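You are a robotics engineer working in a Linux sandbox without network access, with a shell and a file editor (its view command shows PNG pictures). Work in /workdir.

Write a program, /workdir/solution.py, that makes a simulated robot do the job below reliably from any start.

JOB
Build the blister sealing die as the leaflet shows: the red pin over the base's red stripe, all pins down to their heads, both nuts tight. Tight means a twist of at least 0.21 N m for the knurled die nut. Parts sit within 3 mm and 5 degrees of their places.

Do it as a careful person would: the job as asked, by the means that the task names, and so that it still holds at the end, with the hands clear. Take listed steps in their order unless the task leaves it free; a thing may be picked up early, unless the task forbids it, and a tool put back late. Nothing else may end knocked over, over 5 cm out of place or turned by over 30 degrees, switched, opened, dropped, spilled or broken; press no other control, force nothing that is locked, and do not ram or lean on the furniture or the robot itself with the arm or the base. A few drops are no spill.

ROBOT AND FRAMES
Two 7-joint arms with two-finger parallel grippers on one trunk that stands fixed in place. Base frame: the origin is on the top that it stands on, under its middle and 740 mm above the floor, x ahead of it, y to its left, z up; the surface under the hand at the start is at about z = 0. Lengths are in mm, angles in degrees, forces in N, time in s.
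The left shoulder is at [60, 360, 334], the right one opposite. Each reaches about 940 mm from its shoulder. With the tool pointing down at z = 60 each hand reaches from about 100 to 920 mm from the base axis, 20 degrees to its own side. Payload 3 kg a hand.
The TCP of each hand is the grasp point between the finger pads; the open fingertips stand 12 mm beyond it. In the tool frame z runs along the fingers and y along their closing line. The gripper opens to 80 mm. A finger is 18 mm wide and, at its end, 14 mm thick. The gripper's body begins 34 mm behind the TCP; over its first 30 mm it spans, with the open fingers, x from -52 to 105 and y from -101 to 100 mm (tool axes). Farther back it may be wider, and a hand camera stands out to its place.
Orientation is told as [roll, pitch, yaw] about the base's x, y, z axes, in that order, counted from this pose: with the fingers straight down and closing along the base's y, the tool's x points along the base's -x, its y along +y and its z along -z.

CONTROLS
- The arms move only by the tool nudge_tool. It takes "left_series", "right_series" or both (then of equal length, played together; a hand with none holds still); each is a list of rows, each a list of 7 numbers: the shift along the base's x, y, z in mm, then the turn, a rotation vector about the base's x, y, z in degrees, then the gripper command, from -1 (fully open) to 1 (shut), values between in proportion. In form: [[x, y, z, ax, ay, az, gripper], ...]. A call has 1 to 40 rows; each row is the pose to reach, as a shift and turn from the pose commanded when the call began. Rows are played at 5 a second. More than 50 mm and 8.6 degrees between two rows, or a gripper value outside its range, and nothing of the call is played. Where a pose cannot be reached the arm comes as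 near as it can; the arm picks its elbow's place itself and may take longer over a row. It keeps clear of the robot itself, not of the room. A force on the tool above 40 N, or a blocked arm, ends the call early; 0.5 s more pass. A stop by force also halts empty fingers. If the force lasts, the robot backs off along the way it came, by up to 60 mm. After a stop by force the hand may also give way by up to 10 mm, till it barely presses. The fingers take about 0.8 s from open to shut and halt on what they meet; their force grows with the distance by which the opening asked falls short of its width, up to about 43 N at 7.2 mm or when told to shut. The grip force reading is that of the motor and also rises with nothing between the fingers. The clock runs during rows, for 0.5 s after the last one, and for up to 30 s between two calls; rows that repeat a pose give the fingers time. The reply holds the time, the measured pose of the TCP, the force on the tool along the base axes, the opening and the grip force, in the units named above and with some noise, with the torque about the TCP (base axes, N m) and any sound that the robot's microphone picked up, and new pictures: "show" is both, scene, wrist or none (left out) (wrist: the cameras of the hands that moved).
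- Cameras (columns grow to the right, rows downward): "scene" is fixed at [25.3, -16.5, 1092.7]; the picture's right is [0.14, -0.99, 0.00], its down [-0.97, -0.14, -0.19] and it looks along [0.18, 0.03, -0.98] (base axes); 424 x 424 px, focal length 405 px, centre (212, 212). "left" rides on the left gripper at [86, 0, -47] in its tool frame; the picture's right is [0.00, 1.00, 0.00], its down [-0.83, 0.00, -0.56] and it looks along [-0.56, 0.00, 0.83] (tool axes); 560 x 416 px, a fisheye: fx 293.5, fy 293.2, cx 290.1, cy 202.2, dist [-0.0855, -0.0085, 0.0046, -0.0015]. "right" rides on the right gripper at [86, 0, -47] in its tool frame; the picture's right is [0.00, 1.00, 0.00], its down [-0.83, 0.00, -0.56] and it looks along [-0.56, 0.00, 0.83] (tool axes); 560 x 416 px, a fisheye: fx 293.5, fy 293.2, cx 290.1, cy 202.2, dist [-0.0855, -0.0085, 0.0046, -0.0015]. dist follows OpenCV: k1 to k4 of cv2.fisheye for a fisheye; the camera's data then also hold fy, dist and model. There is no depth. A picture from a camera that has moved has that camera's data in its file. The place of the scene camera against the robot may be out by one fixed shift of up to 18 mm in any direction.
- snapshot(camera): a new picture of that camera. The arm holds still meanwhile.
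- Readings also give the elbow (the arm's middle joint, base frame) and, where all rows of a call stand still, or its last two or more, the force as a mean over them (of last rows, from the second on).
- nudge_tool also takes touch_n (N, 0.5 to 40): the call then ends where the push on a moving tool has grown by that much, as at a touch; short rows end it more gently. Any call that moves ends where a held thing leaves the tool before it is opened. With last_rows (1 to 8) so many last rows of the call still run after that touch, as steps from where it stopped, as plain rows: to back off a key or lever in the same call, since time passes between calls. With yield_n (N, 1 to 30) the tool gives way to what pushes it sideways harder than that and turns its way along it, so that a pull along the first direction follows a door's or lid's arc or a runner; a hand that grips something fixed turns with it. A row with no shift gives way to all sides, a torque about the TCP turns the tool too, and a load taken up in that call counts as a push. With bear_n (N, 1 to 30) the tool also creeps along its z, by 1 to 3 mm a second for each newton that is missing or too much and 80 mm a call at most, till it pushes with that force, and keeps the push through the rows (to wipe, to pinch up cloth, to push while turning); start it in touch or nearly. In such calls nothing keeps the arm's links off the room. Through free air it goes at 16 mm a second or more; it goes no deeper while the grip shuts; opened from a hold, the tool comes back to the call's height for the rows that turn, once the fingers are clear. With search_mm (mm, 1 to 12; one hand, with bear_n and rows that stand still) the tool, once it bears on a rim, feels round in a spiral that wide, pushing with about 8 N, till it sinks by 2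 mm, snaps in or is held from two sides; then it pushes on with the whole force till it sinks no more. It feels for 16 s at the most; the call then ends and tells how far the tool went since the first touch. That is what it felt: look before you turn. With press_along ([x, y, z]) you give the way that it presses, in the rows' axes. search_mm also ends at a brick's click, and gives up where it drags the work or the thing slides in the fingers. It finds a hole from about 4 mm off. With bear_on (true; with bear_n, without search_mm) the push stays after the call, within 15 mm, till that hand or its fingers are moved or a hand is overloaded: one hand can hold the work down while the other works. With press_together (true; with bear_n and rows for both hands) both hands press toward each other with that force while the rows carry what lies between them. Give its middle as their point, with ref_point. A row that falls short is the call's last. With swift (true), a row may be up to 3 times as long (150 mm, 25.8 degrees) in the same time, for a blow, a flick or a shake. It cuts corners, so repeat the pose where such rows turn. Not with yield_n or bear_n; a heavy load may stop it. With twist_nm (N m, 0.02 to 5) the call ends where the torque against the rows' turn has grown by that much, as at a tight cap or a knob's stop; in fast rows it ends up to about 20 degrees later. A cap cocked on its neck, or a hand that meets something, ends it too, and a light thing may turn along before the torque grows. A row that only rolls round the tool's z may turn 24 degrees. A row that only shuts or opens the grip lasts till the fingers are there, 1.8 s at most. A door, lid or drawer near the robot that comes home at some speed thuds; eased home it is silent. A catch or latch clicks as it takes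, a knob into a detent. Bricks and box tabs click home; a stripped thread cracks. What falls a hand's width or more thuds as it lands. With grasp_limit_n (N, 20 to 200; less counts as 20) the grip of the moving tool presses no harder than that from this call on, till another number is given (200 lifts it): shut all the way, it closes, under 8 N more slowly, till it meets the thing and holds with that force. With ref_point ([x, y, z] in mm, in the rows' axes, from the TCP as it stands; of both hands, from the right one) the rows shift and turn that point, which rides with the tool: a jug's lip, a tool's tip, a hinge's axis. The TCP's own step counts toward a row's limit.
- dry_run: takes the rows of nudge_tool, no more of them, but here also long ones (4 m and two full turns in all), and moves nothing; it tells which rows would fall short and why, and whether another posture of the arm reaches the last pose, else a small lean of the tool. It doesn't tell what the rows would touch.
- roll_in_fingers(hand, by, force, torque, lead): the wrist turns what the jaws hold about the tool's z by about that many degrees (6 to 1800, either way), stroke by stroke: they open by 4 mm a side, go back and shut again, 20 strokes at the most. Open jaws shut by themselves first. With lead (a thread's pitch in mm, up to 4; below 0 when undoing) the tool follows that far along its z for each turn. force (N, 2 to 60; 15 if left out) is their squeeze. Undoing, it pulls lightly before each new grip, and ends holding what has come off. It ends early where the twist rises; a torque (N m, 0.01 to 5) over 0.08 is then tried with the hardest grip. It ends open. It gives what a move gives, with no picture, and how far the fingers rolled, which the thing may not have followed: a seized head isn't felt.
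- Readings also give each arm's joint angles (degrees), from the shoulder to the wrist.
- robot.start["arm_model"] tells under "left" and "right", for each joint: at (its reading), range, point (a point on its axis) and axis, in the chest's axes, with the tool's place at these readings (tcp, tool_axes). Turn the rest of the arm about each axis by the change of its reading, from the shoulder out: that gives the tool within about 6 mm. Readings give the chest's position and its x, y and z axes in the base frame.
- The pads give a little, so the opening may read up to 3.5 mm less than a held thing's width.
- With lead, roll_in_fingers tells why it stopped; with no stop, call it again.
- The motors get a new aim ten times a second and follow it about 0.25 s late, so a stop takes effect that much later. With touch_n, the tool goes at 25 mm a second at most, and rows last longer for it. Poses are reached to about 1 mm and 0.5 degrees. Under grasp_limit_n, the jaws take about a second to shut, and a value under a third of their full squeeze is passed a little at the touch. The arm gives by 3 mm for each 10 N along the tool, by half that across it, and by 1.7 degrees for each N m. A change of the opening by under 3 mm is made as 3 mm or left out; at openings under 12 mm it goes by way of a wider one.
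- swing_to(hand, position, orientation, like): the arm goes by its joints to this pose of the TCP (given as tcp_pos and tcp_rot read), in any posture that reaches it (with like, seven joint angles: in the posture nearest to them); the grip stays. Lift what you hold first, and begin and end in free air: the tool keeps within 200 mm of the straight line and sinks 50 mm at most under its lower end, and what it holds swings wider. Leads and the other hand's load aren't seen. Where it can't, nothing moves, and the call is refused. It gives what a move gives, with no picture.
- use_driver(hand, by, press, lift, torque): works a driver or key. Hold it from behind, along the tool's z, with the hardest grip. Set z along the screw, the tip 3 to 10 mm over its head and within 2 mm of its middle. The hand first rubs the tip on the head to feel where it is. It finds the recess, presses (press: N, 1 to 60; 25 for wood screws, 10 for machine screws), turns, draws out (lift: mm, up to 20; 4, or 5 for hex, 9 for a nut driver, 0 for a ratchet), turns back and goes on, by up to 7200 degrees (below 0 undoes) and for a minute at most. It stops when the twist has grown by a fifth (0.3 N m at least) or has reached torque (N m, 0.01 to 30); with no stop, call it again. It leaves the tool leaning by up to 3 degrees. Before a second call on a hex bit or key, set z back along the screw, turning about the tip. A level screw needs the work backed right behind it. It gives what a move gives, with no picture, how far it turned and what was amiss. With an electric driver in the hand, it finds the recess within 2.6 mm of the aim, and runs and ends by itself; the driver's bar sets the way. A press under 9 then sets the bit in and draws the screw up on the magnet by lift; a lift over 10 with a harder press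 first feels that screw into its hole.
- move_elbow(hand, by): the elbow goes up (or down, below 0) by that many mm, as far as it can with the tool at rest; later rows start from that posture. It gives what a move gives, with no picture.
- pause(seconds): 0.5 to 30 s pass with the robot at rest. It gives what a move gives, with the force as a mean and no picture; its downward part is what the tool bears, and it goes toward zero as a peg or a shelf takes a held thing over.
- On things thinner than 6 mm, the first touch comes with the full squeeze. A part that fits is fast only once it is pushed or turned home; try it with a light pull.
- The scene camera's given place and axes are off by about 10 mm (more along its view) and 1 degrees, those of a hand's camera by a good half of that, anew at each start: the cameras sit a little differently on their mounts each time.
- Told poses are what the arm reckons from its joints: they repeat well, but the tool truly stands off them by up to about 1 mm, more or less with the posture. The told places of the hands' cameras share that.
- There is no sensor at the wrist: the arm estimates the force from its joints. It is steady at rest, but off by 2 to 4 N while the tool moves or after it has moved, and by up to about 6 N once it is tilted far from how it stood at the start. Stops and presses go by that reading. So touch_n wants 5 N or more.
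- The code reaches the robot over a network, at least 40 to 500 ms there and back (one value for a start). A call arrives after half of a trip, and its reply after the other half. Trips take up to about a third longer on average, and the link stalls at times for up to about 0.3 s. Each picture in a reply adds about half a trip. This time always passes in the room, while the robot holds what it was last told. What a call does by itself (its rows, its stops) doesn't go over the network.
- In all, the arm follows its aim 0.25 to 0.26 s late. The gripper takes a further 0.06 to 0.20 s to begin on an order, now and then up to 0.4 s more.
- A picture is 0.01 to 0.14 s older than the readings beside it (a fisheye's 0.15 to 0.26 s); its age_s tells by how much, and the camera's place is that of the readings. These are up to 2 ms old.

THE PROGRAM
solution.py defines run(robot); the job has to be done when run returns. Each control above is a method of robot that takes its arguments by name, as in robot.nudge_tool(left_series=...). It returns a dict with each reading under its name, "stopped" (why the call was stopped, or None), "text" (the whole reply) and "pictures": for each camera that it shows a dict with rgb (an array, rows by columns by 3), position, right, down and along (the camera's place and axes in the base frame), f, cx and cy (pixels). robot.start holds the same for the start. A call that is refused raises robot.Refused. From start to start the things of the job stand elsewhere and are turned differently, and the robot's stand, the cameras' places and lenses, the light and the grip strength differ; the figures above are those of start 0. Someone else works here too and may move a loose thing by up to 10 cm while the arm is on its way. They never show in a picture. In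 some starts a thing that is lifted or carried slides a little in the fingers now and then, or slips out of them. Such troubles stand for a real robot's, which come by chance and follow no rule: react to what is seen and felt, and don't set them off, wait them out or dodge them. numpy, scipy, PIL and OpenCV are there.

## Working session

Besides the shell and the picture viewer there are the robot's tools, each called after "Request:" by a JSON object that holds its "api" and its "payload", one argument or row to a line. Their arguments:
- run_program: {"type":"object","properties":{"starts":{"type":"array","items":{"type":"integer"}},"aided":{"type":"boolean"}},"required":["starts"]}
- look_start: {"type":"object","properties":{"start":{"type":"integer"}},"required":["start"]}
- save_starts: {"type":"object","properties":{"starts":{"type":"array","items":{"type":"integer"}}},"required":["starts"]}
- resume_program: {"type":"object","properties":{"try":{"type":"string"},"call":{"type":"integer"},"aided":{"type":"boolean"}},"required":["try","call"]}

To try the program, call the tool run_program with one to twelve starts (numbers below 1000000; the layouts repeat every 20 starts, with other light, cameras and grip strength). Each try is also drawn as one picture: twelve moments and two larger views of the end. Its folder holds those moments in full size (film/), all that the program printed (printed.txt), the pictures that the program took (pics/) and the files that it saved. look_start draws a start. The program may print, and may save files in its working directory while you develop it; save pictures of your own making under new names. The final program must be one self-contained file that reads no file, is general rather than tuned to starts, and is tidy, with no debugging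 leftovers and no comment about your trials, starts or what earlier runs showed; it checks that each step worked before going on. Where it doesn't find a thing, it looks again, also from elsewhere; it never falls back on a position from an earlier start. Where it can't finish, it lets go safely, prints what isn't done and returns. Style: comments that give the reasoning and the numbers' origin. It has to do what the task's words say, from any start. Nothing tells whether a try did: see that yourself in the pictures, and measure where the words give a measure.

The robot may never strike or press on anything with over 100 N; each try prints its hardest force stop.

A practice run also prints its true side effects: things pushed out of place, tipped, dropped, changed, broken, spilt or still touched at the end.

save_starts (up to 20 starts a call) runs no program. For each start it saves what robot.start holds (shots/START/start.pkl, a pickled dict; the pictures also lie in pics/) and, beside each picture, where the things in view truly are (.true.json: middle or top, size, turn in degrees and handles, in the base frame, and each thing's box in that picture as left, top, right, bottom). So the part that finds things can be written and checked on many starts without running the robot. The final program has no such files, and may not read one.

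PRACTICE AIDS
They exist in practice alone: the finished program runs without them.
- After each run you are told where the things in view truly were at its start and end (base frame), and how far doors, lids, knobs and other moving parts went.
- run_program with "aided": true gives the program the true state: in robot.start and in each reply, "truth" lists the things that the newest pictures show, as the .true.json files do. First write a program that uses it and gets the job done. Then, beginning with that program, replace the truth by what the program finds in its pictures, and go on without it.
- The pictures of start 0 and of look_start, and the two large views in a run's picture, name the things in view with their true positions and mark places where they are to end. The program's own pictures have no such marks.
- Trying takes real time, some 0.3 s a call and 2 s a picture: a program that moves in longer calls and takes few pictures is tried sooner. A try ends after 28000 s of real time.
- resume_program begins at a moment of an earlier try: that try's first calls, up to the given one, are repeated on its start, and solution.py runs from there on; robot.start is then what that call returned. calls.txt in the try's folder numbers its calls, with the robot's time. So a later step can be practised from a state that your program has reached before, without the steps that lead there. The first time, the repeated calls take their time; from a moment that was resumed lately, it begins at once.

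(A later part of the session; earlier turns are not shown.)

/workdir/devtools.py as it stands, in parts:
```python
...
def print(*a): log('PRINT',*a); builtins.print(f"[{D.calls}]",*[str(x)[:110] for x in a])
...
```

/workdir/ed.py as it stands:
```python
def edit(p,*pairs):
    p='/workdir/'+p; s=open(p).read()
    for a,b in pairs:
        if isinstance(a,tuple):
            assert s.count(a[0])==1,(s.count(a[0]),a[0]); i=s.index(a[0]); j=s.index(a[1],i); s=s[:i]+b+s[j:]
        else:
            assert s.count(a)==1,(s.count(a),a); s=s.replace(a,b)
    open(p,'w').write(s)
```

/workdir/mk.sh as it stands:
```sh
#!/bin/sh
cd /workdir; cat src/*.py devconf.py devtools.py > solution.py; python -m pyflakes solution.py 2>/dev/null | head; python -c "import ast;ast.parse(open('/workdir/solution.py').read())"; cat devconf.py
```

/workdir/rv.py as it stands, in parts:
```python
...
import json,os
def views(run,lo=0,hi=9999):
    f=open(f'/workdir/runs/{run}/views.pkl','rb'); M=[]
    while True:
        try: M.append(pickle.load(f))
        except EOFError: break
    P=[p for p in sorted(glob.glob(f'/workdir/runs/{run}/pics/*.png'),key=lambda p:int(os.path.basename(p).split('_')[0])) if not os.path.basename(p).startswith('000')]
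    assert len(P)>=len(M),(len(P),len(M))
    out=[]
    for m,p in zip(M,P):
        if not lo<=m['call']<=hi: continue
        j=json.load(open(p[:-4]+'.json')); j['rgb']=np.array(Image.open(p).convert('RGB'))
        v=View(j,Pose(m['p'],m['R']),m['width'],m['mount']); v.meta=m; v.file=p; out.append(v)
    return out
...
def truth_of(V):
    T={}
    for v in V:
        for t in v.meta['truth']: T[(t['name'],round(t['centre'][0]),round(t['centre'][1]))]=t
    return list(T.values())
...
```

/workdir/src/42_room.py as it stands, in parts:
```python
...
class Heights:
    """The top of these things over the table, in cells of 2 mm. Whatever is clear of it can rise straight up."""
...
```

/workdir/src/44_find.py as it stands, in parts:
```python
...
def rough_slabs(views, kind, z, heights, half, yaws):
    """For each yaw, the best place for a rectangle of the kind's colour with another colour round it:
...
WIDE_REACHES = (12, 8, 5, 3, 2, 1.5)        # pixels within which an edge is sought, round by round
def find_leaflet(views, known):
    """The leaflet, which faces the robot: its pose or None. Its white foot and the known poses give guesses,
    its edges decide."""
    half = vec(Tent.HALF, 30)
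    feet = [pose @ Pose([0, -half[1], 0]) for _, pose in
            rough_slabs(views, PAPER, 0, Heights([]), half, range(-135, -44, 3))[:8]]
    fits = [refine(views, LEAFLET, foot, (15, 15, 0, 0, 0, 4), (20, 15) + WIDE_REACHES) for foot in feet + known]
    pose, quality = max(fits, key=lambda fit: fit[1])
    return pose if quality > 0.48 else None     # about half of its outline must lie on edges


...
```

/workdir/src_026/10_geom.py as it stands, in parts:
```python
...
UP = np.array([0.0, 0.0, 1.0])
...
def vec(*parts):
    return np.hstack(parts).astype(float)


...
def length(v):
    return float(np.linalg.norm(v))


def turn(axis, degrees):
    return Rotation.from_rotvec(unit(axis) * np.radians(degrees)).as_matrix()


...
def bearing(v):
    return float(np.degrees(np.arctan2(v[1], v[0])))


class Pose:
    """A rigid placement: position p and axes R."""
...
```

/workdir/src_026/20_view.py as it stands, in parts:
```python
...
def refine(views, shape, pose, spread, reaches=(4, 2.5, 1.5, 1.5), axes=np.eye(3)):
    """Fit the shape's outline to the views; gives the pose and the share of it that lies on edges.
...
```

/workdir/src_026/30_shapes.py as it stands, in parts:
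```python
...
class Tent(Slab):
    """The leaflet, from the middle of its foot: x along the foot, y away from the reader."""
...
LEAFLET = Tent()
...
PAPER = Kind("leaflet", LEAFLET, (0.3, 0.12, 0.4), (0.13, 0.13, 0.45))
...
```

View /workdir/v/a.png

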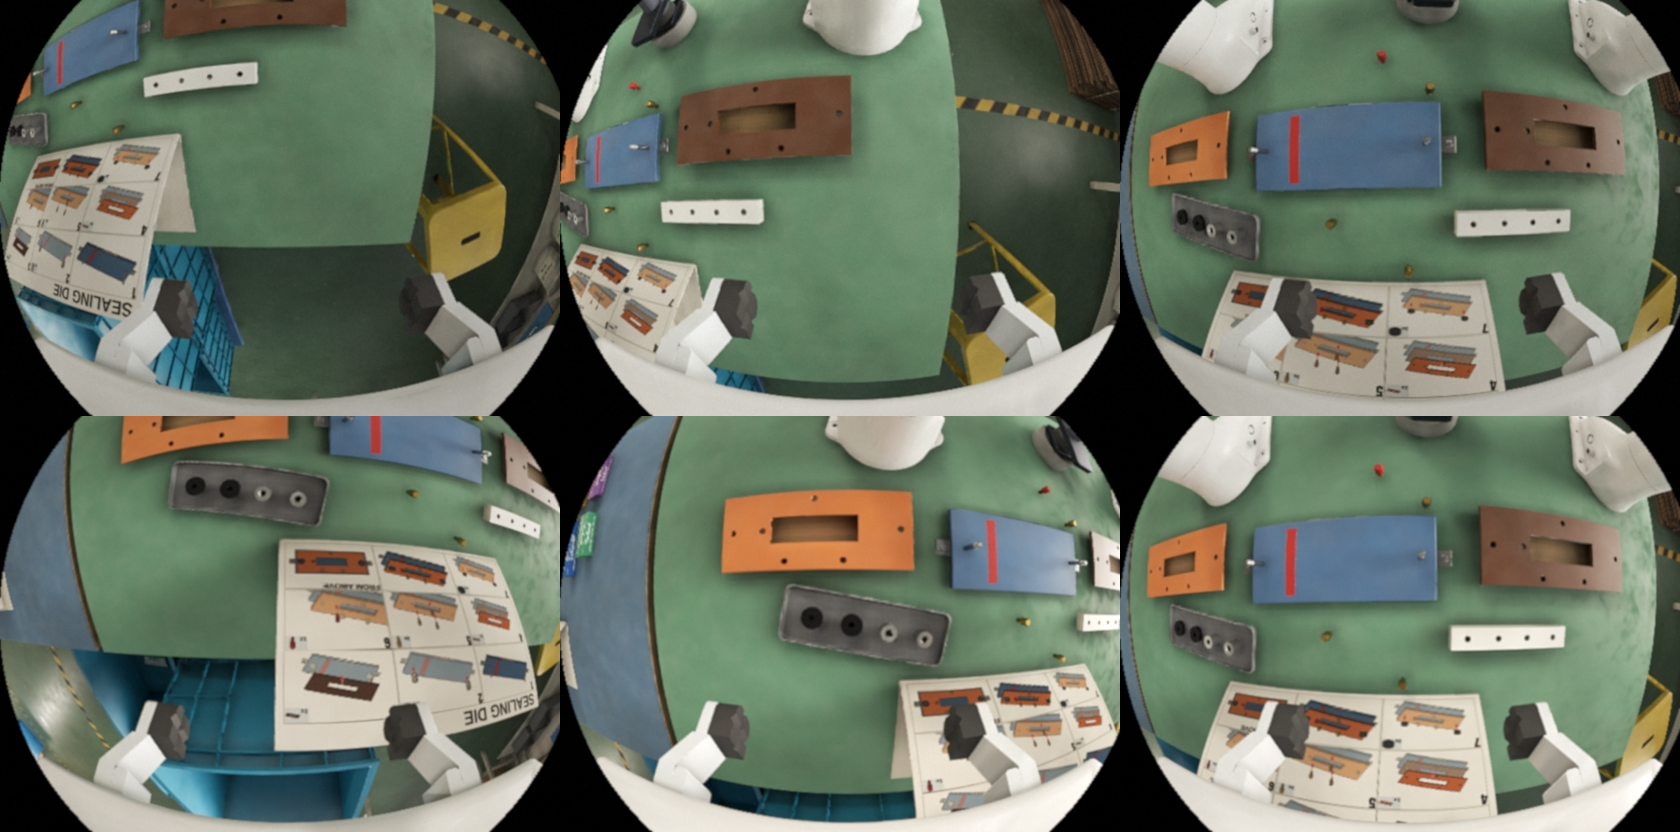

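```bash
cd /workdir && cat src/20_view.py && cat src/30_shapes.py
```

```text
# ------------------------------------------------------------------ pictures

TIP = 12.5          # the fingertips beyond the TCP (12 by the data sheet, plus the pads' rim)
TABLE_TINT = np.array([-0.27, -0.19, 4.8])      # the green top, before a camera's cast of up to 0.07


class View:
    """A hand camera's picture, with the camera's place corrected by its hand's calibration."""

    def __init__(self, picture, tool_pose, opening, mount_error):
        self.rgb = np.asarray(picture["rgb"])
        self.image = cv2.GaussianBlur(self.rgb.astype(np.float32), (0, 0), 0.6)
        axes = np.column_stack([picture["right"], picture["down"], picture["along"]])
        self.told = Pose(picture["position"], Rotation.from_matrix(axes).as_matrix())
        self.focal = vec(picture["f"], picture.get("fy", picture["f"]))
        self.centre = vec(picture["cx"], picture["cy"])
        self.dist = np.asarray(picture["dist"], float)
        self.tool, self.opening = tool_pose, opening
        self._likeness = None, None
        self.correct(mount_error)

    def correct(self, mount_error):
        self.camera = self.told @ Pose(np.zeros(3)).nudged(mount_error)
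        for stale in ("free", "edges", "roundness"):
            self.__dict__.pop(stale, None)

    def _bend(self, theta):
        k, t2 = self.dist, theta * theta
        return 1 + t2 * (k[0] + t2 * (k[1] + t2 * (k[2] + t2 * k[3])))

    def project(self, points, camera=None):
        d = (camera or self.camera).local(points)
        r = np.hypot(d[..., 0], d[..., 1]) + 1e-9
        theta = np.minimum(np.arctan2(r, d[..., 2]), 1.45)     # past the lens's rim in any case
        return d[..., :2] * (theta * self._bend(theta) / r)[..., None] * self.focal + self.centre

    @cached_property
    def free(self):
        """Mask of the pixels that show the room: not the lens's dark rim, the palm or the fingers."""
        mask = np.zeros(self.rgb.shape[:2], np.uint8)
        cv2.circle(mask, tuple(int(c) for c in self.centre), int(0.94 * self.focal[0]), 1, -1)
        palm = np.array([[24, y, -33] for y in range(-110, 111, 10)], float)
        edge = self.project(self.tool.apply(palm))
        cv2.fillPoly(mask, [np.int32(np.vstack([edge, [[900, 900], [-300, 900]]]))], 0)
        for side in (-1, 1):
            y = self.opening / 2
            for low, high in (((-10, y - 0.5, -9), (10, y + 15.5, TIP + 1)),
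                              ((-12, y + 5, -36), (12, y + 29, -7))):
                corners = self.project(self.tool.apply(box_corners(low, high) * [1, side, 1]))
                cv2.fillConvexPoly(mask, cv2.convexHull(np.int32(corners)), 0)
        return cv2.erode(mask, np.ones((5, 5), np.uint8), borderValue=0)

    def sees(self, pixels):
        return sample(self.free, pixels, cv2.INTER_NEAREST) > 0

    @cached_property
    def tints(self):
        """log R/G, log B/G and log brightness, less the table's: free of colour cast and exposure."""
        logs = np.log(self.image + 6)       # the offset keeps the grain of black things from counting as colour
        tints = np.dstack([logs[..., 0] - logs[..., 1], logs[..., 2] - logs[..., 1], logs.mean(2)])
        some, table = tints[::4, ::4][self.free[::4, ::4] > 0], TABLE_TINT
        for _ in range(3):
            alike = some[np.linalg.norm(some[:, :2] - table[:2], axis=1) < 0.12]
            if len(alike) > 200:
                table = np.median(alike, 0)
        return tints - np.float32(table)

    def likeness(self, kind):
        """How like the kind's colour each pixel is, from 0 to 1."""
        if self._likeness[0] is not kind:
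            off = np.square(np.square((self.tints - np.float32(kind.tint)) / np.float32(kind.spread)))
            self._likeness = kind, np.exp(-0.5 * (off @ np.ones(3, np.float32)))
        return self._likeness[1]

    @cached_property
    def edges(self):
        """Each pixel's edge direction as a doubled-angle vector, of length near 1 on a clear edge."""
        image = 16 * np.sqrt(self.image)       # the root lifts the edges of dark things
        dx, dy = (cv2.Sobel(image, -1, *order) / 8 for order in ((1, 0), (0, 1)))
        xx, yy, xy = ((a * b).sum(2) for a, b in ((dx, dx), (dy, dy), (dx, dy)))
        return np.float32(np.dstack([xx - yy, 2 * xy]) * (self.free / (xx + yy + 36))[..., None])

    @cached_property
    def roundness(self):
        """High where edges of all directions lie close together, as round a small part."""
        amount = cv2.GaussianBlur(np.linalg.norm(self.edges, axis=2), (0, 0), 7)
        return amount - np.linalg.norm(cv2.GaussianBlur(self.edges, (0, 0), 7), axis=2)


def sample(image, pixels, mode=cv2.INTER_LINEAR):
    """The image's values at an array of (column, row) places; zero outside."""
    pixels = np.asarray(pixels, np.float32)
    flat = pixels.reshape(-1, 2)
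    padded = np.vstack([flat, np.zeros((1000 - len(flat) % 1000, 2), np.float32)])    # remap limits the sides
    values = cv2.remap(image, padded.reshape(-1, 1000, 2), None, mode)
    return values.reshape(len(padded), -1)[:len(flat)].reshape(pixels.shape[:-1] + image.shape[2:])


def edge_strength(view, pixels, normals, offsets):
    """Colour change per pixel across each outline point, at even offsets along its normal."""
    step = offsets[1] - offsets[0]
    span = np.r_[offsets[0] - step, offsets, offsets[-1] + step]
    along = normals[:, ::-1] * [1, -1]
    line = pixels[:, None] + normals[:, None] * span[None, :, None]
    colour = sum(sample(view.image, line + s * along[:, None]) for s in (-0.8, 0, 0.8)) / 3
    return np.linalg.norm(colour[:, 2:] - colour[:, :-2], axis=2) / (2 * step)


def outline_in(view, shape, pose):
    """The shape's outline points that are in view: points (shape's frame), pixels, normals."""
    points, tangents = shape.outline(pose.local(view.camera.p))
    pixels = view.project(pose.apply(points))
    along = unit(view.project(pose.apply(points + 0.2 * tangents)) - pixels)
    seen = view.sees(pixels)
    return points[seen], pixels[seen], (along[:, ::-1] * [1, -1])[seen]


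def match_edges(view, shape, pose, reach):
    """For each outline point, the best colour edge within reach pixels across it."""
    points, pixels, normals = outline_in(view, shape, pose)
    offsets = np.arange(-reach - 0.5, reach + 0.6, 0.5)
    strength = edge_strength(view, pixels, normals, offsets)
    inner = strength[:, 1:-1]
    peak = (inner >= strength[:, :-2]) & (inner > strength[:, 2:])
    # The root keeps a glint nearby from outbidding a fainter edge at the expected place.
    merit = peak * np.sqrt(inner) * np.exp(-0.5 * (offsets[1:-1] / (0.8 * reach)) ** 2)
    best = merit.argmax(1) + 1
    rows = np.arange(len(points))
    before, top, after = (strength[rows, best + k] for k in (-1, 0, 1))
    shift = offsets[best] + 0.25 * (before - after) / np.minimum(before - 2 * top + after, -1e-6)
    weight = (merit.max(1, initial=0) > 0) * np.clip((top - 2.0) / 8.0, 0, 1)     # grain gives about 2
    return points, pixels + normals * np.clip(shift, -reach, reach)[:, None], normals, weight


def robust_solve(residuals, start, spread, weight, scale):
    """Gauss-Newton with Cauchy weights; spread is each unknown's prior about zero (0 holds it)."""
    x, free = np.array(start, float), np.flatnonzero(spread)
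    for _ in range(3):
        r = residuals(x)
        J = np.column_stack([(residuals(x + 0.01 * np.eye(len(x))[i]) - r) / 0.01 for i in free])
        # Neighbouring outline points err together, so each counts as good to a whole pixel.
        w = weight / (1 + (r / scale) ** 2)
        prior = 1 / spread[free] ** 2
        x[free] -= np.linalg.solve(J.T @ (J * w[:, None]) + np.diag(prior), J.T @ (w * r) + prior * x[free])
    return x


def refine(views, shape, pose, spread, reaches=(4, 2.5, 1.5, 1.5), axes=np.eye(3)):
    """Fit the shape's outline to the views; gives the pose and the share of it that lies on edges.

    spread tells how far it may shift along, and turn about, these axes through its middle."""
    spread, x = np.array(spread, float), np.zeros(6)
    centred, back = pose @ Pose(shape.middle), Pose(-shape.middle)

    def moved(six):
        return centred.nudged(vec(axes @ six[:3], axes @ six[3:])) @ back

    for reach in reaches:
        matches = [match_edges(v, shape, moved(x), reach) for v in views]
        weight = np.concatenate([m[3] for m in matches])
        if len(weight) < 12:
            return pose, 0.0

        def residuals(six):
            tried = moved(six)
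            return np.concatenate([((v.project(tried.apply(points)) - target) * normals).sum(1)
                                   for v, (points, target, normals, _) in zip(views, matches)])

        x = robust_solve(residuals, x, spread, weight, 0.3 * reach)
    return moved(x), float(np.mean(np.sqrt(weight) * (np.abs(residuals(x)) < 0.8)))


# ------------------------------------------------------------------ the parts' shapes
# Plates and base: x runs along the part toward the red pin's end, y across, z = 0 on the top face.

def rectangle(half_x, half_y, centre=(0, 0), step=4.0):
    """Points round a rectangle, clear of its corners, and their outward normals."""
    points, normals = [], []
    for n in ((1, 0), (-1, 0), (0, 1), (0, -1)):
        out, run = (half_x, half_y) if n[0] else (half_y, half_x)
        for s in np.linspace(2 - run, run - 2, max(2, int(2 * run / step))):
            points.append(vec(centre, 0) + out * vec(n, 0) + s * vec(-n[1], n[0], 0))
            normals.append(vec(n, 0))
    return np.array(points), np.array(normals)


def circle(count):
    a = np.arange(count) * 2 * np.pi / count
    return np.column_stack([np.cos(a), np.sin(a), np.zeros(count)])


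def shell(low, high, step):
    """Points on the faces of a box."""
    sides = [np.linspace(a, b, int(np.ceil((b - a) / step)) + 1) for a, b in zip(low, high)]
    points = np.array(list(itertools.product(*sides)))
    return points[((points == low) | (points == high)).any(1)]


class Slab:
    """A flat thing: the edges of its top face, and its bulk as (half length, half width, top) blocks."""

    middle = np.zeros(3)

    def __init__(self, rims, blocks, prints=()):
        edges = rims + list(prints)
        self.points, self.normals = (np.vstack([edge[k] for edge in edges]) for k in (0, 1))
        self.printed = np.arange(len(self.points)) >= sum(len(p) for p, _ in rims)
        self.blocks, self.half = blocks, np.array(blocks[0][:2])
        self.skin = rectangle(*(self.half - 8), step=20)[0]       # where its colour shows
        self.bulk = shell(vec(-self.half, -10), vec(self.half, 0), 15)

    def outline(self, eye):
        # Where the wall below a rim shows, rim and wall are alike in colour; those rims are left out.
        keep = self.printed | ((unit(eye - self.points) * self.normals).sum(1) < 0.03)
        return self.points[keep], np.cross(UP, self.normals[keep])

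    def tops(self, pose, x, y):
        """The height of the thing over these places; later blocks replace earlier ones."""
        plane = pose.p[2] - ((x - pose.p[0]) * pose.axis[0] + (y - pose.p[1]) * pose.axis[1]) / pose.axis[2]
        local = np.abs(pose.local(np.dstack([x, y, plane])))
        tops = np.full(x.shape, -np.inf)
        for half_x, half_y, top in self.blocks:
            tops[(local[..., 0] <= half_x) & (local[..., 1] <= half_y)] = top
        return plane + tops


class Tent(Slab):
    """The leaflet, from the middle of its foot: x along the foot, y away from the reader."""

    HALF, LEAN, HEIGHT, DEPTH = 210.0, 141.0, 265.0, 200.0

    def __init__(self):
        run, rise = np.arange(-206, 207, 6.0)[:, None], np.arange(0.02, 0.9, 0.02)[:, None]
        slope = vec(0, self.LEAN, self.HEIGHT)
        lines = [(run * [1, 0, 0], vec(1, 0, 0))]
        lines += [(rise * slope + [side * self.HALF, 0, 0], unit(slope)) for side in (-1, 1)]
        self.points = np.vstack([p for p, _ in lines])
        self.tangents = np.vstack([np.tile(t, (len(p), 1)) for p, t in lines])
        self.half = vec(self.HALF, self.DEPTH)

    def outline(self, eye):
        return self.points, self.tangents

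    def tops(self, pose, x, y):
        along, back, _ = pose.local(np.dstack([x, y, 0 * x])).transpose(2, 0, 1)
        margin = 5      # paper may bow
        inside = (np.abs(along) < self.HALF + margin) & (back > -margin) & (back < self.DEPTH + margin)
        return np.where(inside, np.minimum((back + margin) / self.LEAN, 1) * (self.HEIGHT + margin), -np.inf)


# The sizes here and below are the things' own, measured in rectified pictures; heights also by touch.
BASE_TOP, STAND_TOP, TRAY_TOP, RACK_TOP = 12.0, 16.0, 12.0, 30.0
STUD_X, STRIPE_X = 118.0, 70.8
BRASS_HOLES = [(-40.0, 44.0), (40.0, 44.0), (0.0, -44.0)]
RED_HOLE = (72.0, 0.0)
STUD_HOLES = [(-STUD_X, 0.0), (STUD_X, 0.0)]
HOLE_R = 4.5
PLATE_HALF, WINDOW_HALF = (135.0, 56.0), (60.0, 19.0)
WEB_Y = (PLATE_HALF[1] + WINDOW_HALF[1]) / 2


def plate_shape():
    window, inward = rectangle(*WINDOW_HALF, step=3.0)
    ring = circle(24)
    holes = [(vec(c, 0) + HOLE_R * ring, -ring) for c in BRASS_HOLES + STUD_HOLES + [RED_HOLE]]
    return Slab([rectangle(*PLATE_HALF), (window, -inward)] + holes, [(*PLATE_HALF, 0), (*WINDOW_HALF, -np.inf)])


PLATE = plate_shape()
BASE = Slab([rectangle(139.3, 59.3)], [(140, 60, 0), (165, 13, 0)], [rectangle(8, 50, (STRIPE_X, 0))])
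STAND = Slab([rectangle(99, 51)], [(99, 51, 0), (86, 52, -13)])
TRAY = Slab([rectangle(120, 40)], [(120, 40, 0), (115, 36, -8)])
RACK = Slab([rectangle(88, 16)], [(89, 17, 0)])
LEAFLET = Tent()


class Turned:
    """A part of round section: its profile as (height, radius) from foot to top, and its bore."""

    def __init__(self, profile, bore=0.0):
        self.z, self.r = np.array(profile, float).T
        self.bore = bore
        self.height, self.radius = self.z[-1], self.r.max()
        self.half, self.middle = vec(self.height, self.radius), self.height / 2 * UP
        self.skin = np.vstack([circle(6) * 0.65 * self.radius + share * self.height * UP for share in (0.65, 0.9)])
        self.bulk = np.vstack([circle(8) * r + z * UP for z, r in profile])
        slope = unit(np.column_stack([np.diff(self.z), -np.diff(self.r)]))
        self.faces = np.vstack([[0, -1], slope, [0, 1]])      # outward (radial, axial) normals

    def outline(self, eye):
        ring = circle(int(16 + 3 * self.radius))
        around = np.cross(UP, ring)
        points, tangents = [], []
        for k, (z, r) in enumerate(zip(self.z, self.r)):
            rim = ring * r + z * UP
            facing = [((ring * nr + nz * UP) * (eye - rim)).sum(1) > 0 for nr, nz in self.faces[k:k + 2]]
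            keep = facing[0] != facing[1]
            if k in (0, len(self.z) - 1) and facing[k > 0][0] and self.bore:      # an end face shows
                keep[:] = True
                points.append(ring[::2] * self.bore + z * UP)
                tangents.append(around[::2])
            points.append(rim[keep])
            tangents.append(around[keep])
        for k, (nr, nz) in enumerate(self.faces[1:-1]):
            cosine = (self.r[k] * nr - nz * (eye[2] - self.z[k])) / max(nr * np.hypot(*eye[:2]), 1e-6)
            if abs(cosine) < 1:
                share = np.arange(0.5, self.z[k + 1] - self.z[k], 1.0)[:, None] / (self.z[k + 1] - self.z[k])
                for side in (-1, 1):
                    a = np.arctan2(eye[1], eye[0]) + side * np.arccos(cosine)
                    out = np.array([np.cos(a), np.sin(a), 0])
                    low, high = (out * self.r[i] + self.z[i] * UP for i in (k, k + 1))
                    points.append(low + share * (high - low))
                    tangents.append(unit(high - low) + 0 * share)
        points, tangents = np.vstack(points), np.vstack(tangents)
        # Leave out what the part itself hides.
        way = points[:, None] + unit(eye - points)[:, None] * np.arange(1.0, 28, 2.0)[:, None]
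        inside = np.hypot(way[..., 0], way[..., 1]) < np.interp(way[..., 2], self.z, self.r, 0, 0) - 0.15
        keep = ~inside.any(1)
        return points[keep], tangents[keep]

    def resting(self, axis):
        """Its pose with the axis so, its middle over the origin and its lowest point at z = 0."""
        axis = unit(axis)
        lowest = (self.z * axis[2] - self.r * np.hypot(*axis[:2])).min()
        return Pose(vec(-axis[:2] * self.height / 2, -lowest), shortest_turn(UP, axis))

    def tops(self, pose, x, y):
        tops = np.full(x.shape, -np.inf)
        for z in np.linspace(self.z[0], self.height, 9):
            centre, r = pose.apply(z * UP), np.interp(z, self.z, self.r)
            near = np.hypot(x - centre[0], y - centre[1]) <= r + 0.5
            tops[near] = np.maximum(tops[near], centre[2] + r * np.hypot(*pose.axis[:2]))
        return tops


PIN = Turned([(0, 2.0), (4.5, 3.8), (18, 3.8), (18.01, 6.0), (33.5, 6.0), (36, 4.5)])
SPACER = Turned([(0, 11.0), (28, 11.0)], bore=5.3)
NUT = Turned([(0, 9.0), (4.5, 9.0), (4.51, 15.0), (16, 15.0)], bore=4.05)
STUD = Turned([(0, 4.0), (53, 4.0), (54, 3.0)])


class Kind:
    """A sort of thing: its shape, and its tint (see View.tints) with the spread that light gives it."""

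    def __init__(self, name, shape, tint=None, spread=(0.1, 0.1, 0.5)):
        self.name, self.shape, self.tint, self.spread = name, shape, tint, np.array(spread)


class Part(Kind):
    """A kind that is handled: the jaws take it across this width, on the band between two heights of its
    axis (of a plate: of the web beside its window), with the TCP at the height hold if there is room."""

    def __init__(self, name, shape, tint, spread, width, band, hold):
        super().__init__(name, shape, tint, spread)
        self.width, self.band, self.hold = width, band, hold

    def span(self, held):
        """Its size between the jaws when held so; a part that is hemmed in may be taken askew or by its ends."""
        if end_on(held):
            return self.shape.height
        return self.width + round(20 * np.tan(np.arcsin(abs(held.axis[1]))))      # across pads about 20 mm wide


def end_on(held):
    return abs(held.axis[1]) > 0.9


# Each tint is the middle of the thing's colours in light and shade; the spread takes in both.
BLUE_BASE = Kind("base", BASE, (0.0, 0.42, 0.1), (0.16, 0.16, 0.9))
GREY_TRAY = Kind("tray", TRAY, (0.26, 0.19, -0.45), (0.1, 0.1, 0.55))
WHITE_RACK = Kind("rack", RACK, (0.28, 0.15, 0.55), (0.1, 0.1, 0.4))
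PAPER = Kind("leaflet", LEAFLET, (0.3, 0.12, 0.4), (0.13, 0.13, 0.45))
WOODEN_STAND, STEEL_STUD = Kind("stand", STAND), Kind("stud", STUD)
# The holds leave the fingertips just above what the seated part rests on.
CAVITY_PLATE = Part("cavity plate", PLATE, (0.56, 0.0, -0.15), (0.2, 0.16, 0.8), 37, (-10, 0), 0.5)
GASKET = Part("gasket", PLATE, (0.75, -0.3, 0.1), (0.17, 0.14, 0.8), 37, (-5, 0), 6)
DIE_SPACER = Part("spacer", SPACER, (0.26, 0.17, 0.0), (0.14, 0.13, 1.0), 22, (0, 28), 26)
DIE_NUT = Part("nut", NUT, (0.27, 0.21, -1.4), (0.16, 0.16, 0.8), 30, (4.5, 16), 16)
BRASS_PIN = Part("brass pin", PIN, (0.37, -0.43, -0.25), (0.19, 0.19, 1.1), 12, (18.5, 34), 33.5)
RED_PIN = Part("red pin", PIN, (1.25, 0.08, -0.35), (0.45, 0.22, 1.1), 12, (18.5, 34), 33.5)
```

```bash
cd /workdir && cat > tleaf.py <<'E'
from rv import *
import sys
from multiprocessing import Pool
def one(run):
    try: V=views(run,0,40)
    except Exception as e: return f'{run} skip'
    W=[v for v in V if 'set_up' in v.meta['who'] or 'survey_views' in v.meta['who']][:6]
    if len(W)<6: return f'{run} few'
    T=[t for t in truth_of(V) if 'leaf' in t['name']]
    half=vec(Tent.HALF,30)
    rs=rough_slabs(W,PAPER,0,Heights([]),half,range(-135,-44,3))
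    feet=[pose@Pose([0,-half[1],0]) for _,pose in rs[:8]]
    # wrong guesses on purpose
    feet+= [feet[0]@Pose(vec(dx,dy,0),turn(UP,a)) for dx,dy,a in ((0,60,0),(0,-60,0),(80,0,0),(-80,0,0),(0,0,25),(140,30,0),(-140,90,0))]
    fits=[refine(W,LEAFLET,f,(15,15,0,0,0,4),(20,15)+WIDE_REACHES) for f in feet]
    good,bad=[],[]
    t=T[0]; tp_=vec(t['centre'][:2],0)-96.5*turn(UP,t['yaw'])[:,1]
    seen=set()
    for p,q in fits:
        key=tuple(np.rint(p.p/2))
        if key in seen: continue
        seen.add(key)
        per=[refine([v],LEAFLET,p,(6,6,6,1,1,1),(5,3,2,1.5))[1] for v in W]
        per=np.mean(np.sort(per)[-4:])
        (good if length(p.p-tp_)<13 and abs(bearing(p.R[:,0])-t['yaw'])<3 else bad).append((round(q,2),round(float(per),2),round(length(p.p-tp_))))
    return f'{run} good {sorted(good)[-1:]} bad {sorted(bad)[-1:]} {sorted(bad,key=lambda b:b[1])[-1:]}'
runs=sorted(r for r in os.listdir('runs') if r[:3]>='020' and os.path.exists(f'runs/{r}/views.pkl'))
with Pool(4) as p:
    for s in p.imap(one,runs): print(s,flush=True)
E
nproc; time python tleaf.py 2>&1 | grep -v "skip\|few"
```

```text
2
026_start10 good [(0.55, 1.0, 3)] bad [(0.42, 0.8, 89)] [(0.42, 0.8, 89)]
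026_start11 good [(0.51, 1.0, 1)] bad [(0.39, 0.69, 20)] [(0.38, 0.83, 71)]
026_start13 good [(0.6, 1.0, 3)] bad [(0.48, 0.73, 84)] [(0.48, 0.73, 84)]
026_start16 good [(0.66, 0.99, 5)] bad [(0.49, 0.76, 69)] [(0.38, 0.84, 43)]
026_start17 good [(0.58, 0.99, 4)] bad [(0.38, 0.82, 50)] [(0.38, 0.82, 50)]
026_start2 good [(0.51, 1.0, 7)] bad [(0.37, 0.47, 47)] [(0.34, 0.68, 78)]
026_start3 good [(0.48, 0.98, 7)] bad [(0.37, 0.89, 34)] [(0.37, 0.89, 34)]
026_start6 good [(0.62, 0.97, 2)] bad [(0.52, 0.84, 74)] [(0.52, 0.84, 74)]
026_start8 good [(0.49, 0.93, 11)] bad [(0.38, 0.76, 81)] [(0.38, 0.76, 81)]
026_start9 good [(0.51, 1.0, 7)] bad [(0.34, 0.86, 70)] [(0.34, 0.86, 70)]
027_start20 good [(0.48, 0.95, 10)] bad [(0.34, 0.91, 78)] [(0.34, 0.91, 78)]
027_start21 good [(0.51, 1.0, 1)] bad [(0.4, 0.82, 60)] [(0.4, 0.82, 60)]
027_start24 good [(0.58, 0.99, 0)] bad [(0.48, 0.69, 85)] [(0.48, 0.69, 85)]
027_start25 good [(0.5, 1.0, 4)] bad [(0.4, 0.79, 10)] [(0.38, 0.83, 78)]
027_start27 good [(0.6, 0.99, 11)] bad [(0.51, 0.86, 69)] [(0.51, 0.86, 69)]
027_start32 good [(0.43, 0.92, 7)] bad [(0.36, 0.53, 16)] [(0.35, 0.67, 85)]
027_start34 good [(0.75, 1.0, 2)] bad [(0.51, 0.68, 45)] [(0.49, 0.69, 85)]
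027_start35 good [(0.42, 1.0, 4)] bad [(0.38, 0.9, 71)] [(0.38, 0.9, 71)]
027_start38 good [(0.48, 0.99, 2)] bad [(0.44, 0.83, 23)] [(0.39, 0.85, 56)]
027_start39 good [(0.4, 0.88, 4)] bad [(0.29, 0.52, 53)] [(0.29, 0.52, 53)]
028_start21 good [(0.51, 1.0, 1)] bad [(0.41, 0.79, 63)] [(0.41, 0.79, 63)]
028_start22 good [(0.43, 0.99, 10)] bad [(0.32, 0.66, 77)] [(0.32, 0.66, 77)]
028_start25 good [(0.53, 1.0, 4)] bad [(0.42, 0.85, 79)] [(0.42, 0.85, 79)]
028_start27 good [(0.58, 0.99, 11)] bad [(0.48, 0.86, 69)] [(0.48, 0.86, 69)]
028_start30 good [(0.41, 0.98, 3)] bad [(0.31, 0.54, 54)] [(0.23, 0.79, 69)]
028_start31 good [(0.63, 1.0, 1)] bad [(0.49, 0.84, 73)] [(0.49, 0.84, 73)]
028_start32 good [(0.47, 0.93, 7)] bad [(0.35, 0.68, 85)] [(0.35, 0.68, 85)]
028_start41 good [(0.7, 1.0, 3)] bad [(0.48, 0.79, 78)] [(0.48, 0.79, 78)]
real	0m29.402s
user	0m56.559s
sys	0m0.922s
```

```bash
cd /workdir && python - <<'E'
from ed import edit
edit('src/44_find.py',("""    return pose if quality > 0.48 else None     # about half of its outline must lie on edges
""","""    # Cameras that are not calibrated yet disagree by some pixels; each view by itself must fit all the better.
    alone = sorted(refine([view], LEAFLET, pose, (6, 6, 6, 1, 1, 1), WIDE_REACHES[2:])[1] for view in views)
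    return pose if quality > 0.35 and np.mean(alone[-4:]) > 0.85 else None
"""))
E
cat > devconf.py <<'E'

DROP_P={}; MAX_DROPS=4; TIGHTEN=True; SEED=2; FRUITLESS=0; RESUME=None
E
./mk.sh; cat dev.py | head -20
cat > tleaf2.py <<'E'
from rv import *
from multiprocessing import Pool
def one(run):
    try: V=views(run)
    except Exception as e: return ''
    out=[]
    T=[t for t in truth_of(V[:8]) if 'leaf' in t['name']]
    if not T: return ''
    t=T[0]; tp_=vec(t['centre'][:2],0)-96.5*turn(UP,t['yaw'])[:,1]
    S=[v for v in V if 'survey_views' in v.meta['who']]
    for k in range(0,len(S)-5,6):
        p=find_leaflet(S[k:k+6],[])
        out.append('NONE' if p is None else round(length(p.p-tp_)))
    return f'{run} {out}'
runs=sorted(r for r in os.listdir('runs') if r[:3]>='015' and os.path.exists(f'runs/{r}/views.pkl'))
with Pool(2) as p:
    print('; '.join(s for s in p.imap(one,runs) if s))
E
time python tleaf2.py
```

```text
Shell command timed out.
Tool interaction exceeded 880.0 seconds.
```

```bash

```

```text
(no output)
```

```bash
cd /workdir; ps aux --sort=-%mem | head -5 | cut -c1-150; free -m; grep -n "alone" src/44_find.py; cat devconf.py; cat dev.py | head
```

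```text
USER       PID %CPU %MEM    VSZ   RSS TTY      STAT START   TIME COMMAND
root         1  0.4  0.3  67768 13344 ?        S<Ll 05:31   4:20 /process_api --firecracker-init --addr 0.0.0.0:2024 --max-ws-buffer-size 32768 --bloc
agent    12145  0.0  0.1   5392  4288 ?        Ss   21:26   0:00 bash /dev/fd/3
agent    12158  0.0  0.1   7112  4240 ?        R    21:26   0:00 ps aux --sort=-%mem
               total        used        free      shared  buff/cache   available
Mem:            3984         330        3713          13         131        3654
Swap:              0           0           0
80:    alone = sorted(refine([view], LEAFLET, pose, (6, 6, 6, 1, 1, 1), WIDE_REACHES[2:])[1] for view in views)
81:    return pose if quality > 0.35 and np.mean(alone[-4:]) > 0.85 else None

DROP_P={}; MAX_DROPS=4; TIGHTEN=True; SEED=2; FRUITLESS=0; RESUME=None
import glob,pickle,sys,time
from PIL import Image
for f in sorted(glob.glob('/workdir/src/*.py')): exec(compile(open(f).read(),f,'exec'))
np.set_printoptions(suppress=True,linewidth=200,precision=2)
DATA=sorted(glob.glob('/workdir/runs/00[78]_start*/data.pkl'),key=lambda s:int(s.split('start')[1].split('/')[0]))
def loadset(f):
    L=pickle.load(open(f,'rb'))
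    for e in L: e['v']=View(e['pic'],Pose(e['pos'],tool(e['rot'][2],e['rot'][1],e['rot'][0])),e['width'],np.zeros(6))
    T={}
    for e in L:
```

```bash
cd /workdir && sed -i 's/def views(run,lo=0,hi=9999):/def views(run,lo=0,hi=9999,who=None):/; s/if not lo<=m\[.call.\]<=hi: continue/if not lo<=m["call"]<=hi or (who and who not in m["who"]): continue/' rv.py && cat > tleaf2.py <<'E'
from rv import *
def one(run):
    try: V=views(run,0,400,'survey_views')[:18]
    except Exception as e: return ''
    out=[]
    T=[t for t in truth_of(V[:8]) if 'leaf' in t['name']]
    if not T: return ''
    t=T[0]; tp_=vec(t['centre'][:2],0)-96.5*turn(UP,t['yaw'])[:,1]
    for k in range(0,len(V)-5,6):
        p=find_leaflet(V[k:k+6],[])
        out.append('NONE' if p is None else round(length(p.p-tp_)))
    return f'{run} {out}; '
runs=sorted(r for r in os.listdir('runs') if r[:3]>='017' and os.path.exists(f'runs/{r}/views.pkl'))
for r in runs: print(one(r),end='',flush=True)
E
ulimit -v 3000000; time timeout 400 python tleaf2.py
```

```text
017_start10 [4, 0, 1]; 017_start11 [2]; 017_start12 [7, 0, 1]; 017_start13 [3, 1, 2]; 017_start15 [2, 1, 2]; 017_start19 [5, 3, 1]; 017_start2 [8, 2]; 017_start8 [11]; 019_start0 [4, 1, 2]; 019_start1 [2, 1, 3]; 019_start12 [7, 1, 3]; 019_start13 [3, 1, 1]; 019_start14 [6, 1, 2]; 019_start15 [1, 1, 2]; 019_start18 [5, 1, 3]; 019_start4 [2, 1]; 019_start5 [6, 2, 3]; 019_start7 [4]; 021_start4 [2, 2, 3]; 022_start4 [2, 2]; 023_start15 [2]; 024_start14 [1]; 025_start1 [3]; 026_start10 [4, 0, 1]; 026_start11 [1, 2, 3]; 026_start13 [3, 2, 2]; 026_start16 [5, 1]; 026_start17 [4, 2, 3]; 026_start2 [8, 0, 2]; 026_start3 [7, 3, 3]; 026_start6 [2, 1, 3]; 026_start8 [11, 1, 2]; 026_start9 [7, 2, 3]; 027_start20 [10]; 027_start21 [1, 1, 2]; 027_start24 [0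, 0, 2]; 027_start25 [4]; 027_start27 [11]; 027_start32 [8, 6]; 027_start34 [2, 2]; 027_start35 [4, 4, 6]; 027_start38 [1]; 027_start39 [4, 'NONE', 'NONE']; 028_start21 [1]; 028_start22 [10, 8, 7]; 028_start25 [4]; 028_start27 [11]; 028_start30 [3, 2, 2]; 028_start31 [1]; 028_start32 [7, 7]; 028_start41 [3]; 
real	2m19.377s
user	2m16.103s
sys	0m2.559s
```

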